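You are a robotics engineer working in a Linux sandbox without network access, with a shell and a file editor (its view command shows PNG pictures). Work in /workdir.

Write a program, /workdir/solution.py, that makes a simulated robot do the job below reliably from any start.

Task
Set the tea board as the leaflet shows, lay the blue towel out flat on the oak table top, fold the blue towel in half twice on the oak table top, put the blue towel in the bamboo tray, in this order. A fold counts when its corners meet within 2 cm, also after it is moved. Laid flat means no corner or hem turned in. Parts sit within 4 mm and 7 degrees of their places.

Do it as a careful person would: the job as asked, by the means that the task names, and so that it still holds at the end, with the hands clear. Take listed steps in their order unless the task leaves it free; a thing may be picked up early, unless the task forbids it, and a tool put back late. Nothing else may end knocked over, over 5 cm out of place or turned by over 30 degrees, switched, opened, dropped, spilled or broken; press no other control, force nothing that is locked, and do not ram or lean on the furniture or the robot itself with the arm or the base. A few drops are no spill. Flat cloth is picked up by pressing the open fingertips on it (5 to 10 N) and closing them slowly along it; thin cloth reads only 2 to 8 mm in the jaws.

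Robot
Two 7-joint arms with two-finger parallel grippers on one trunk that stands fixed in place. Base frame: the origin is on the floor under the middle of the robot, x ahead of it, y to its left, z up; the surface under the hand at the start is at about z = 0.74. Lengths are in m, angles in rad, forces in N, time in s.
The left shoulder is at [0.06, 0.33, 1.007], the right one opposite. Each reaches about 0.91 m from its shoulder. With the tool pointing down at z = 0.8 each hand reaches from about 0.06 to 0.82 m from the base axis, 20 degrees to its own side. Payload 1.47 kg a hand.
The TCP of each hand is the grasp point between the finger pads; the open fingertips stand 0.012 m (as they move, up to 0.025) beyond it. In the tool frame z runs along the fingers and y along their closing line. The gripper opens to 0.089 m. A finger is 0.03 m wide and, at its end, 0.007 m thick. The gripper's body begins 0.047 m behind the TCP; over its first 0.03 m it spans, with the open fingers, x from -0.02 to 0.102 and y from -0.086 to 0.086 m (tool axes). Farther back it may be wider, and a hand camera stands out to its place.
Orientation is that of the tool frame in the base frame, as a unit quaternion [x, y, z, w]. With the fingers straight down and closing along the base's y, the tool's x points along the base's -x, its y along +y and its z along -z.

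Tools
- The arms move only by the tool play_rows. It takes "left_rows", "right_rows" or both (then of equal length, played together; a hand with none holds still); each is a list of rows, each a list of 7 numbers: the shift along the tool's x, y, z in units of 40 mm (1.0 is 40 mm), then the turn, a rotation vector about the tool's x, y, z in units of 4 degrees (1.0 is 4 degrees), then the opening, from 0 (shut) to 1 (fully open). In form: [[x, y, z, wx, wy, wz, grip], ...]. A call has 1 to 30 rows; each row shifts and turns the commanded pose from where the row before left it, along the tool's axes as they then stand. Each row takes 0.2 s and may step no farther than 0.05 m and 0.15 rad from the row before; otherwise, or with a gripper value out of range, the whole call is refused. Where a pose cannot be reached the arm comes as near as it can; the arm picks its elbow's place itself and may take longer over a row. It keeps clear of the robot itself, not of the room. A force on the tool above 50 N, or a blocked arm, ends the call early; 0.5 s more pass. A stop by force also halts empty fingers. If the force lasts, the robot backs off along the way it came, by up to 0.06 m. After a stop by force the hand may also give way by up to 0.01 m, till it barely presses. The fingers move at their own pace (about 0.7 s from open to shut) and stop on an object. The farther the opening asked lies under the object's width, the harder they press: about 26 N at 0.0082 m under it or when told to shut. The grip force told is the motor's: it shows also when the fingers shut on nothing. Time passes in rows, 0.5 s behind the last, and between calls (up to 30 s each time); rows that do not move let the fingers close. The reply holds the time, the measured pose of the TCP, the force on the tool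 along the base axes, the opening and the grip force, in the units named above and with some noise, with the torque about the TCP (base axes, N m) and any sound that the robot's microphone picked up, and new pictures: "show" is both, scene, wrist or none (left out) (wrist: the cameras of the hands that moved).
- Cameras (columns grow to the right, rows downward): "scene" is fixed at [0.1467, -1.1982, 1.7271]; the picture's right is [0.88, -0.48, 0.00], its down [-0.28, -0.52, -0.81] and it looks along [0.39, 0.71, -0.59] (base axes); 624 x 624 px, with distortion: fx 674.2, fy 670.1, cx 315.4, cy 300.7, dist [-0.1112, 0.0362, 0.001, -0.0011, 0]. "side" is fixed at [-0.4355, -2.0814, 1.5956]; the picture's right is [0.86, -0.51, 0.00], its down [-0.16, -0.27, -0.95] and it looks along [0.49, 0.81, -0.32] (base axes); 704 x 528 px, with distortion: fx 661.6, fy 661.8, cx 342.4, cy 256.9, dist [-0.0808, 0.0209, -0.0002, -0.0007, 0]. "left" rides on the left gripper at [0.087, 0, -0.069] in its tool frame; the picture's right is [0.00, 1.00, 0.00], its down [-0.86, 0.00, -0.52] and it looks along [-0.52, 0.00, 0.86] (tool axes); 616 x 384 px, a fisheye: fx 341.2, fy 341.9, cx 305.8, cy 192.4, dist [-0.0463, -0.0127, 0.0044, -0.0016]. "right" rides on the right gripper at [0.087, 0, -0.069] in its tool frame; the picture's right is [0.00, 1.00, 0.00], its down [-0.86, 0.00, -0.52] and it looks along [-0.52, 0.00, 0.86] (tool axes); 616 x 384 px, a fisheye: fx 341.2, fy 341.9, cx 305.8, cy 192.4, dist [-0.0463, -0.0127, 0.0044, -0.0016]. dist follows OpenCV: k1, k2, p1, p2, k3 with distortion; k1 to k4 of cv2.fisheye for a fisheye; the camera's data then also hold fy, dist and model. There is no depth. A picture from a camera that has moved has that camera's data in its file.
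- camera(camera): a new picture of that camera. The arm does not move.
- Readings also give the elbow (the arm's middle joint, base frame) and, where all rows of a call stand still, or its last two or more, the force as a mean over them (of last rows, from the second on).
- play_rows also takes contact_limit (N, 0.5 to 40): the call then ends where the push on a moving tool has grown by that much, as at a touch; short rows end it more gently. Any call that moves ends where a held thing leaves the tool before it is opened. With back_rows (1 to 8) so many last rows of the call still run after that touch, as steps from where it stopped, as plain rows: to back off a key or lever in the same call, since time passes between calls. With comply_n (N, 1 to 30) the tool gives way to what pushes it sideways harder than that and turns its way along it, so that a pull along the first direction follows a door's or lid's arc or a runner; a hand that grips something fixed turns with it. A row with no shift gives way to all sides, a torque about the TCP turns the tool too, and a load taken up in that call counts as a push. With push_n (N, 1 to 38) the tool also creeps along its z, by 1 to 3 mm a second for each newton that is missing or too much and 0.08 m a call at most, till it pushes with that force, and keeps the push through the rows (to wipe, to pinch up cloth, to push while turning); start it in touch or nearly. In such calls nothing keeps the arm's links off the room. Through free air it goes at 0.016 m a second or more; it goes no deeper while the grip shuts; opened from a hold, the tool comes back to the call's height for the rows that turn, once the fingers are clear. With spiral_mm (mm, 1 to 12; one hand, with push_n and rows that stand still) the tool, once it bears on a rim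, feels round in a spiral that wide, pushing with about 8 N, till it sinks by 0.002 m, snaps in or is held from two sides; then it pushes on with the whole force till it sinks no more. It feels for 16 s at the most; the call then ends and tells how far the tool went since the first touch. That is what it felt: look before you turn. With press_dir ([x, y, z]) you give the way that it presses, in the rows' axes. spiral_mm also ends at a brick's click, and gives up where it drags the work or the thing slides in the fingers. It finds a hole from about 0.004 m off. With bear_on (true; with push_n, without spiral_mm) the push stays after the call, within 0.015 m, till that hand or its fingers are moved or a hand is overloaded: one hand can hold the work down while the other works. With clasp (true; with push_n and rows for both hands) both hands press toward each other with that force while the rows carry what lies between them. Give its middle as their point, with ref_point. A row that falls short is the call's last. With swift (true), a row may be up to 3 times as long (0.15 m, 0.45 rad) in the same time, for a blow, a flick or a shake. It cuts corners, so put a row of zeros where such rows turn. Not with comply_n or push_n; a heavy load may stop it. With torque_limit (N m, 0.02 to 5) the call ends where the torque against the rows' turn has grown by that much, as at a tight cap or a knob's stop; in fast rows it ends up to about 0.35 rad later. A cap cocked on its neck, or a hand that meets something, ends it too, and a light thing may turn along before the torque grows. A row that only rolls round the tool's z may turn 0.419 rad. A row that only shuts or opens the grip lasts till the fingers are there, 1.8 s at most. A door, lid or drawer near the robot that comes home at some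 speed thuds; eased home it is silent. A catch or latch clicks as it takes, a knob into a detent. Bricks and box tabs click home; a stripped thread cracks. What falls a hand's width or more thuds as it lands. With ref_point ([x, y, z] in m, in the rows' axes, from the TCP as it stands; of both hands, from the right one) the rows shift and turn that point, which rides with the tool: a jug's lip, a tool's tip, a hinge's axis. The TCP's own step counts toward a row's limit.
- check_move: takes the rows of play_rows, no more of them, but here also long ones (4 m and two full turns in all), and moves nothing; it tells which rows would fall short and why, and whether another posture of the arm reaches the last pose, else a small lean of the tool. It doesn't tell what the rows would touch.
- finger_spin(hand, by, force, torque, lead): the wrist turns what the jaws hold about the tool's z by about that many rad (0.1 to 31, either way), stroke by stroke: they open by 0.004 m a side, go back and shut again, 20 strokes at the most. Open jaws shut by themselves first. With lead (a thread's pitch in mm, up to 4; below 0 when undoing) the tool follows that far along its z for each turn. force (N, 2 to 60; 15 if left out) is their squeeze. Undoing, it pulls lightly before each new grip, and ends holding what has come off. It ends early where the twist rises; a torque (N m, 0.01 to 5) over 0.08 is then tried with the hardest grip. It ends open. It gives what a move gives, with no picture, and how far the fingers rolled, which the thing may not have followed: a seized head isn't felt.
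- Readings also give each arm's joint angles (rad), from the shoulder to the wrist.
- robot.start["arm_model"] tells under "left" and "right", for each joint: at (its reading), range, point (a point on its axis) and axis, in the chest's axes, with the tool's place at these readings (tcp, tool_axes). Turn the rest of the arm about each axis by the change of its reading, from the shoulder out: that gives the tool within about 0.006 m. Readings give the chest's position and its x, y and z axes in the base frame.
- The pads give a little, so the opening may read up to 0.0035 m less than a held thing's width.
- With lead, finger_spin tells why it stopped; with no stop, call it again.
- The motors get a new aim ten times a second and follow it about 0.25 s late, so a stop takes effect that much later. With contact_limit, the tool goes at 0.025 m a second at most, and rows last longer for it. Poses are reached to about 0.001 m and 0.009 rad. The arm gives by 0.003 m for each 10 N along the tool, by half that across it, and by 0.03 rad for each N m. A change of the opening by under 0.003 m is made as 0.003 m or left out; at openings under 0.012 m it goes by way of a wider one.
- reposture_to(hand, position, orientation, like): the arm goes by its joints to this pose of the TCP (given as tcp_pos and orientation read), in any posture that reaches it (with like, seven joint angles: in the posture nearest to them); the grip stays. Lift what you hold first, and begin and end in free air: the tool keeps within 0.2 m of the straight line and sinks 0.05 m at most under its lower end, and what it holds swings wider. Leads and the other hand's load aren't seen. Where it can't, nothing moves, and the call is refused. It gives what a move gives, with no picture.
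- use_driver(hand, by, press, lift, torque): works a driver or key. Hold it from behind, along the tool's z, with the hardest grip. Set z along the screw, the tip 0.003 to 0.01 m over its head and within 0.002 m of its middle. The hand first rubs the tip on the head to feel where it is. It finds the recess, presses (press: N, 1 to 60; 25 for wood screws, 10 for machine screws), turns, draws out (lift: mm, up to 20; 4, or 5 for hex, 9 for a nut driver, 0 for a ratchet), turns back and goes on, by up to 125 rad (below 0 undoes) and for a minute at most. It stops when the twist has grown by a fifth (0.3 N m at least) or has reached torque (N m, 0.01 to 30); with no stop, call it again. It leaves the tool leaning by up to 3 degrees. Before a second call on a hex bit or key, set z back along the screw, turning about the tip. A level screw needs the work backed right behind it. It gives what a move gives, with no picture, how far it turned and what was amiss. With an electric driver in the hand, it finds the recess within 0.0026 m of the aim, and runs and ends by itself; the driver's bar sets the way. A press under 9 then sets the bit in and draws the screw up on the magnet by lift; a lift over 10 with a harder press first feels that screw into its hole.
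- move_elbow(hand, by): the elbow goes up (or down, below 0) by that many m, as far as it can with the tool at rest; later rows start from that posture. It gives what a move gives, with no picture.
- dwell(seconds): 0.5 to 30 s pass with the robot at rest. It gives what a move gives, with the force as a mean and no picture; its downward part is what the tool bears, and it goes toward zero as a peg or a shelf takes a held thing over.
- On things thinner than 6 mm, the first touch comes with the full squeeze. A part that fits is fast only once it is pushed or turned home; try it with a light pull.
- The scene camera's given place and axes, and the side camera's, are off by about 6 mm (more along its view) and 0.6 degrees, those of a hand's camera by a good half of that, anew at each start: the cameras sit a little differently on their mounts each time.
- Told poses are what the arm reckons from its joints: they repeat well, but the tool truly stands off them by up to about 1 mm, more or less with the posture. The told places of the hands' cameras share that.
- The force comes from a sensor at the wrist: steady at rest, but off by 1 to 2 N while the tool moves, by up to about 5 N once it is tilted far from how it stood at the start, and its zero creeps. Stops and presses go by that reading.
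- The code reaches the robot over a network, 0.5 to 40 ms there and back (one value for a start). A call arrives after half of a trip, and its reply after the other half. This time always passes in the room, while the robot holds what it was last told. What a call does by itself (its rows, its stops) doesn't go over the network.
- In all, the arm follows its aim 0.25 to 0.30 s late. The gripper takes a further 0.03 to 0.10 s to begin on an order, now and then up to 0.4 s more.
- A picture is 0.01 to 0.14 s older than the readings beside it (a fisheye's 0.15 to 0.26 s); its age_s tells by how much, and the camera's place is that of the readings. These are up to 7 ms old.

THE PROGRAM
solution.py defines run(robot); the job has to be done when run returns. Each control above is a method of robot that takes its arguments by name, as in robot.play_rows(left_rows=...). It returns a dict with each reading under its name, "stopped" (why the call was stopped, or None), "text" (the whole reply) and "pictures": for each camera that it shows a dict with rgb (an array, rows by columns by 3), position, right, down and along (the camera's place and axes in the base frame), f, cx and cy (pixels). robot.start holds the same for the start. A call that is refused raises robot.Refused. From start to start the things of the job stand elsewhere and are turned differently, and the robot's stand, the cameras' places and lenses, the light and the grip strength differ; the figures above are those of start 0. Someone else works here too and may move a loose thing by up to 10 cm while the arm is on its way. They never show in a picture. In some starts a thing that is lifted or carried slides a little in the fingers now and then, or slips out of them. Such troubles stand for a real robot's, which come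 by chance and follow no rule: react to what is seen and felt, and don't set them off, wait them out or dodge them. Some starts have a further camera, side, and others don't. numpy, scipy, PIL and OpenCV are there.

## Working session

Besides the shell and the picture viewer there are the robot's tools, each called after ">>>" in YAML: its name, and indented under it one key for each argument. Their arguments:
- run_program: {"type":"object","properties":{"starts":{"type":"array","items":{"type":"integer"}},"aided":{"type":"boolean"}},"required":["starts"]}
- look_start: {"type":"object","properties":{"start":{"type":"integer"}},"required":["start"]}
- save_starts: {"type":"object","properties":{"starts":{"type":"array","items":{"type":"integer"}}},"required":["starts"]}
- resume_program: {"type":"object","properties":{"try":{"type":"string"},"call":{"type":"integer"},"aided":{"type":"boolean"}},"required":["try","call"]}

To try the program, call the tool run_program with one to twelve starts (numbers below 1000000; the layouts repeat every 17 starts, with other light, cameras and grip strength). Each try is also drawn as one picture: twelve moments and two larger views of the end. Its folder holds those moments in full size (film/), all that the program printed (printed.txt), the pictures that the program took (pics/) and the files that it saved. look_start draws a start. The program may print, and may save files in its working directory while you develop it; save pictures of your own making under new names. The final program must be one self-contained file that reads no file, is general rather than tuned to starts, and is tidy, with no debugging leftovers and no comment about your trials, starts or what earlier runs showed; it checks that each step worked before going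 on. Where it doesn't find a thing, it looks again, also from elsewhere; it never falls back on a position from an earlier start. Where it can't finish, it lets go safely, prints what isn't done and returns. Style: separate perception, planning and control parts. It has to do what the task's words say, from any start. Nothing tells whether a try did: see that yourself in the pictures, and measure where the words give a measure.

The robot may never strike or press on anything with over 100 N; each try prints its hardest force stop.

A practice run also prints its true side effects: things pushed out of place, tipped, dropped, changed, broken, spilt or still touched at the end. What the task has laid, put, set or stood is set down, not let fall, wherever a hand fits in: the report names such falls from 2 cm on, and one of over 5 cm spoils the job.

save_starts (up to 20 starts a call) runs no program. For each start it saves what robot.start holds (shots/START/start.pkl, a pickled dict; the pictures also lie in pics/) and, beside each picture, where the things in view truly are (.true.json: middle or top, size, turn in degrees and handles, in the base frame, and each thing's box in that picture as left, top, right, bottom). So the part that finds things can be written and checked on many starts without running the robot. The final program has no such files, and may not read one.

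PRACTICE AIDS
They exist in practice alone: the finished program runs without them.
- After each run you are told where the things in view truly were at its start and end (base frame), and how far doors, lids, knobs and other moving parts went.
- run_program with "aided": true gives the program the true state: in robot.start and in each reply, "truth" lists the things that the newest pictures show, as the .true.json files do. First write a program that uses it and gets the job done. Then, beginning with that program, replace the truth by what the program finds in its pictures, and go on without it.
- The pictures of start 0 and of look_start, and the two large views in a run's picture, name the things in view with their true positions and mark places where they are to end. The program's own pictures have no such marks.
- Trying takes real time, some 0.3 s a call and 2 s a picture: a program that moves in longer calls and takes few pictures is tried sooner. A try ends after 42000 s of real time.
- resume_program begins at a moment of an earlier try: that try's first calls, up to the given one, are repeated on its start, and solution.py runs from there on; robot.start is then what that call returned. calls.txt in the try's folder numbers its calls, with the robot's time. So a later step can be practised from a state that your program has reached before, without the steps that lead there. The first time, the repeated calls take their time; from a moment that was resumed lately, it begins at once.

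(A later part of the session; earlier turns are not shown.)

View /tmp/fail.png

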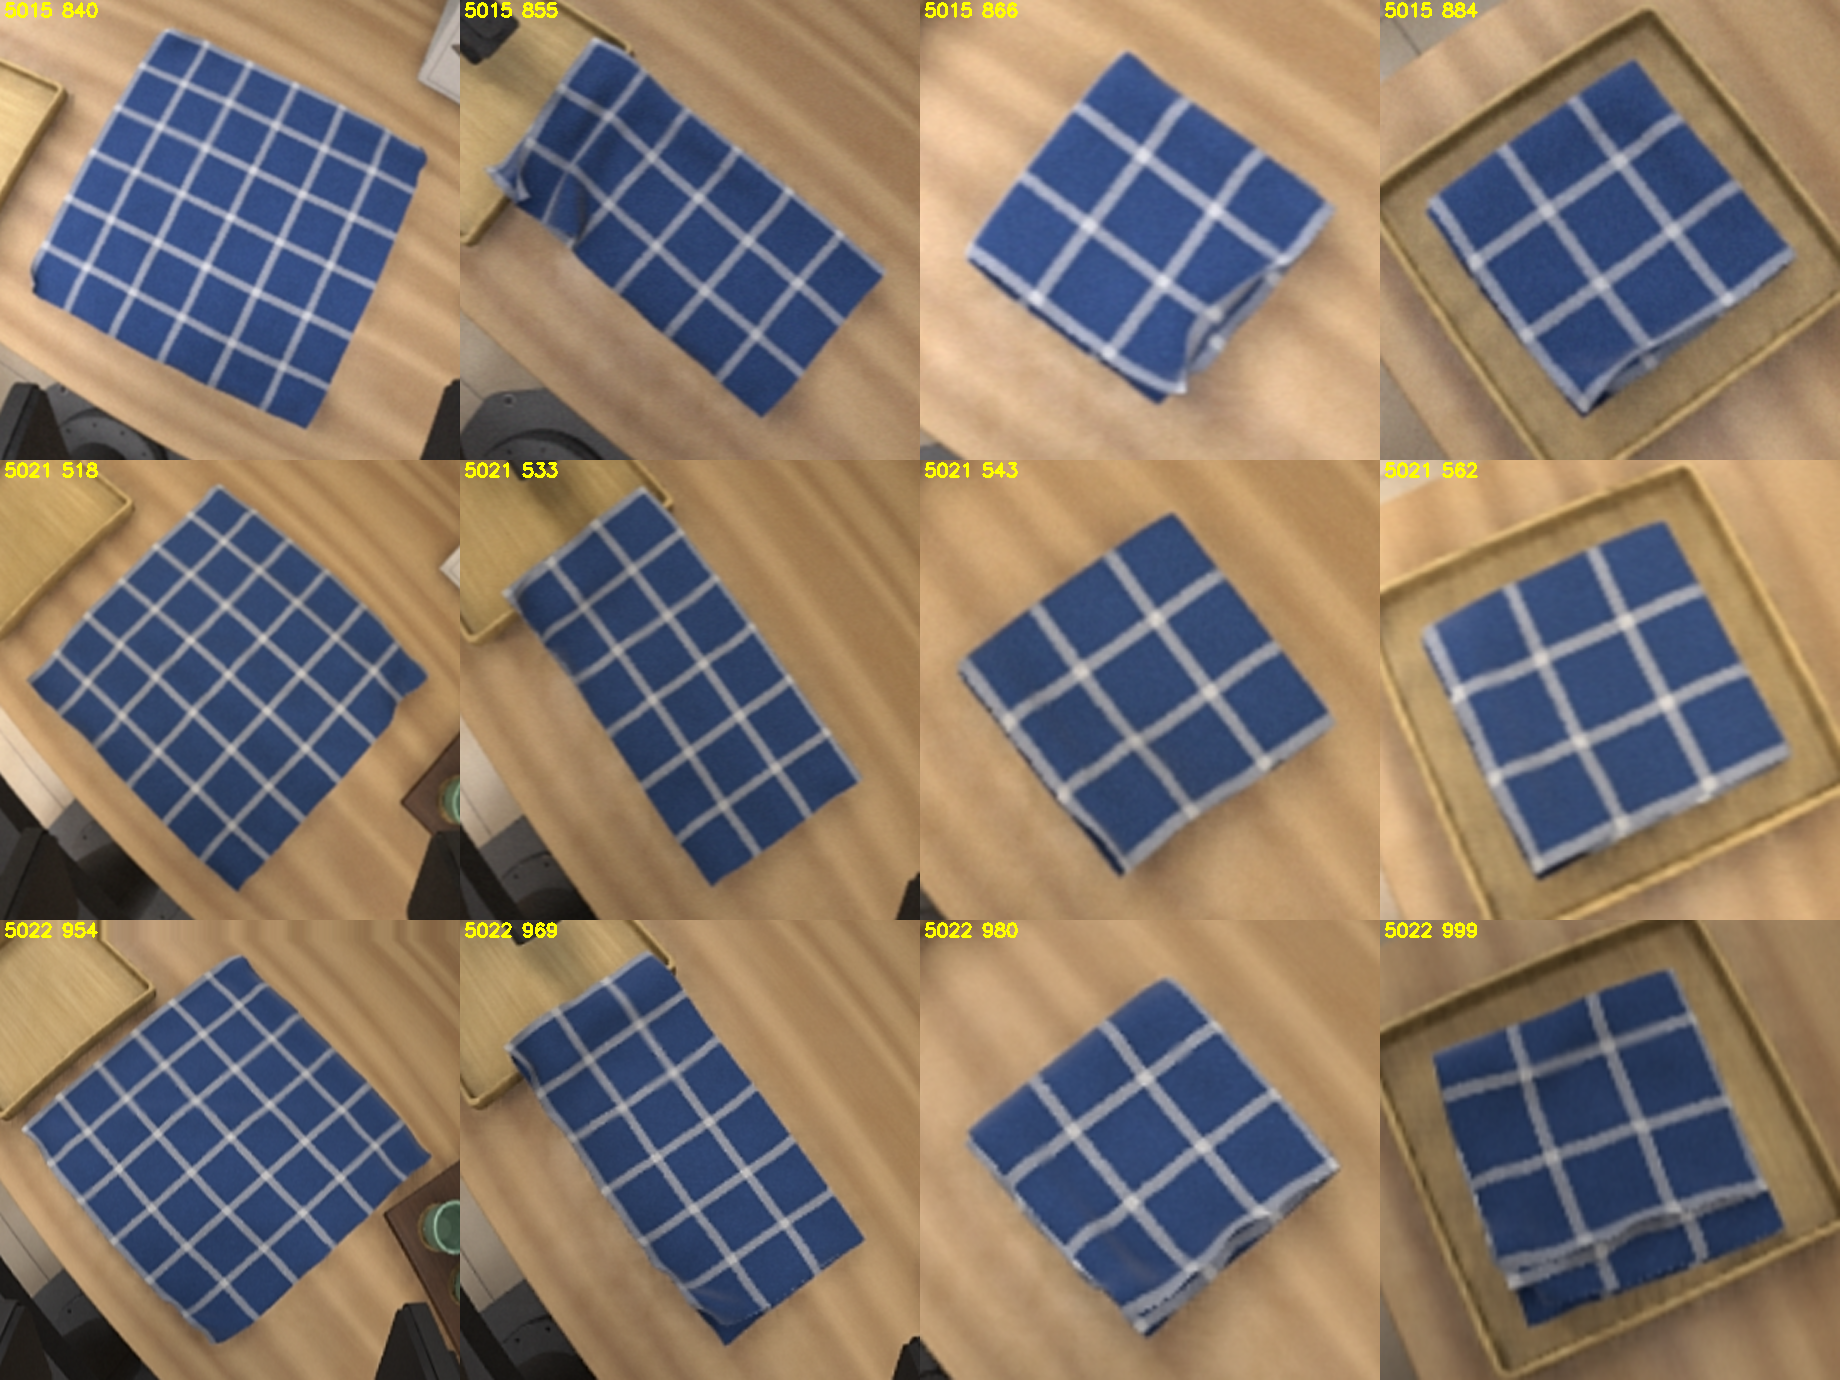

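View /tmp/good.png

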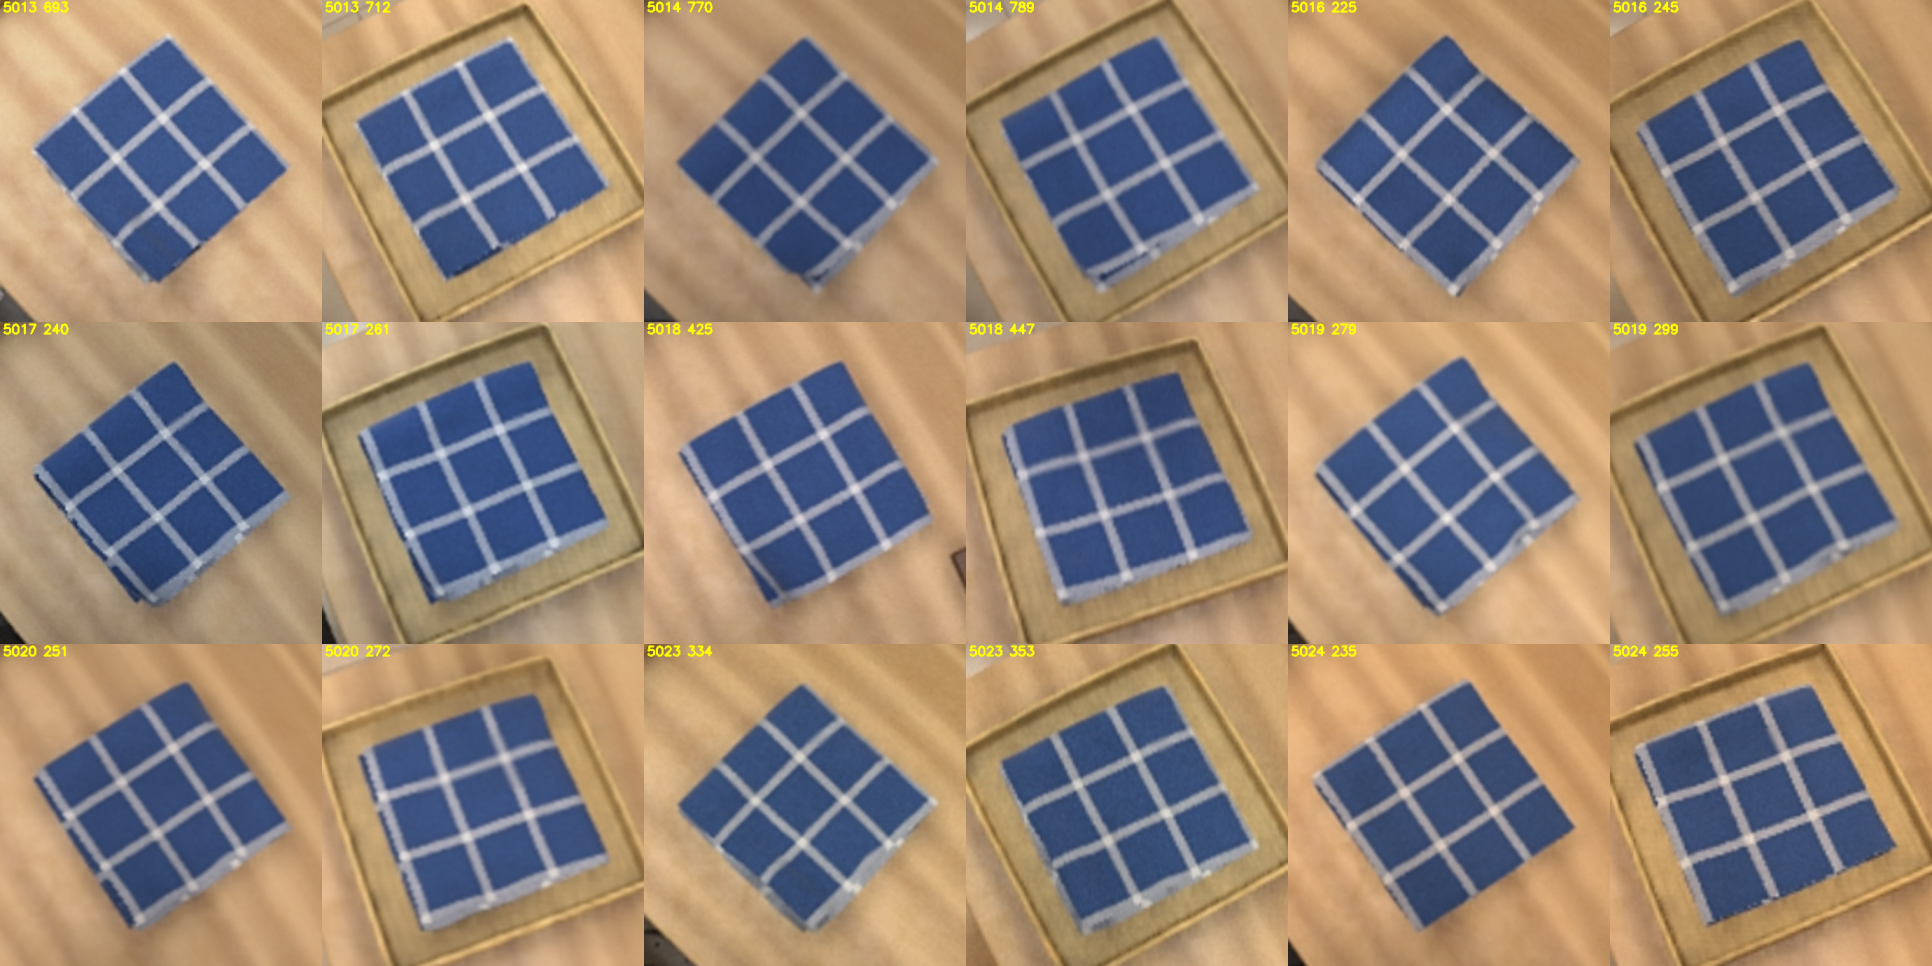

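```bash
cd /workdir && cmp solution.py old/final_B.py && echo "identical to tested file"; python3 -m py_compile solution.py && echo compiles; wc -l solution.py; grep -nE "open\(|pickle|np\.load|imread|imwrite|truth" solution.py | head
```

```text
identical to tested file
compiles
2614 solution.py
772:    def is_open(self, ragged=0.017):
778:        return (self.is_open() and self.area > 0.97 * SIDE ** 2 and self.frame.sides.min() > SIDE - 1.5 * leeway
2466:        if not cloth.is_open(0.026) or len(done) >= self.STROKES or self.around.inland_at(cloth.outline).min() <= 0:
```

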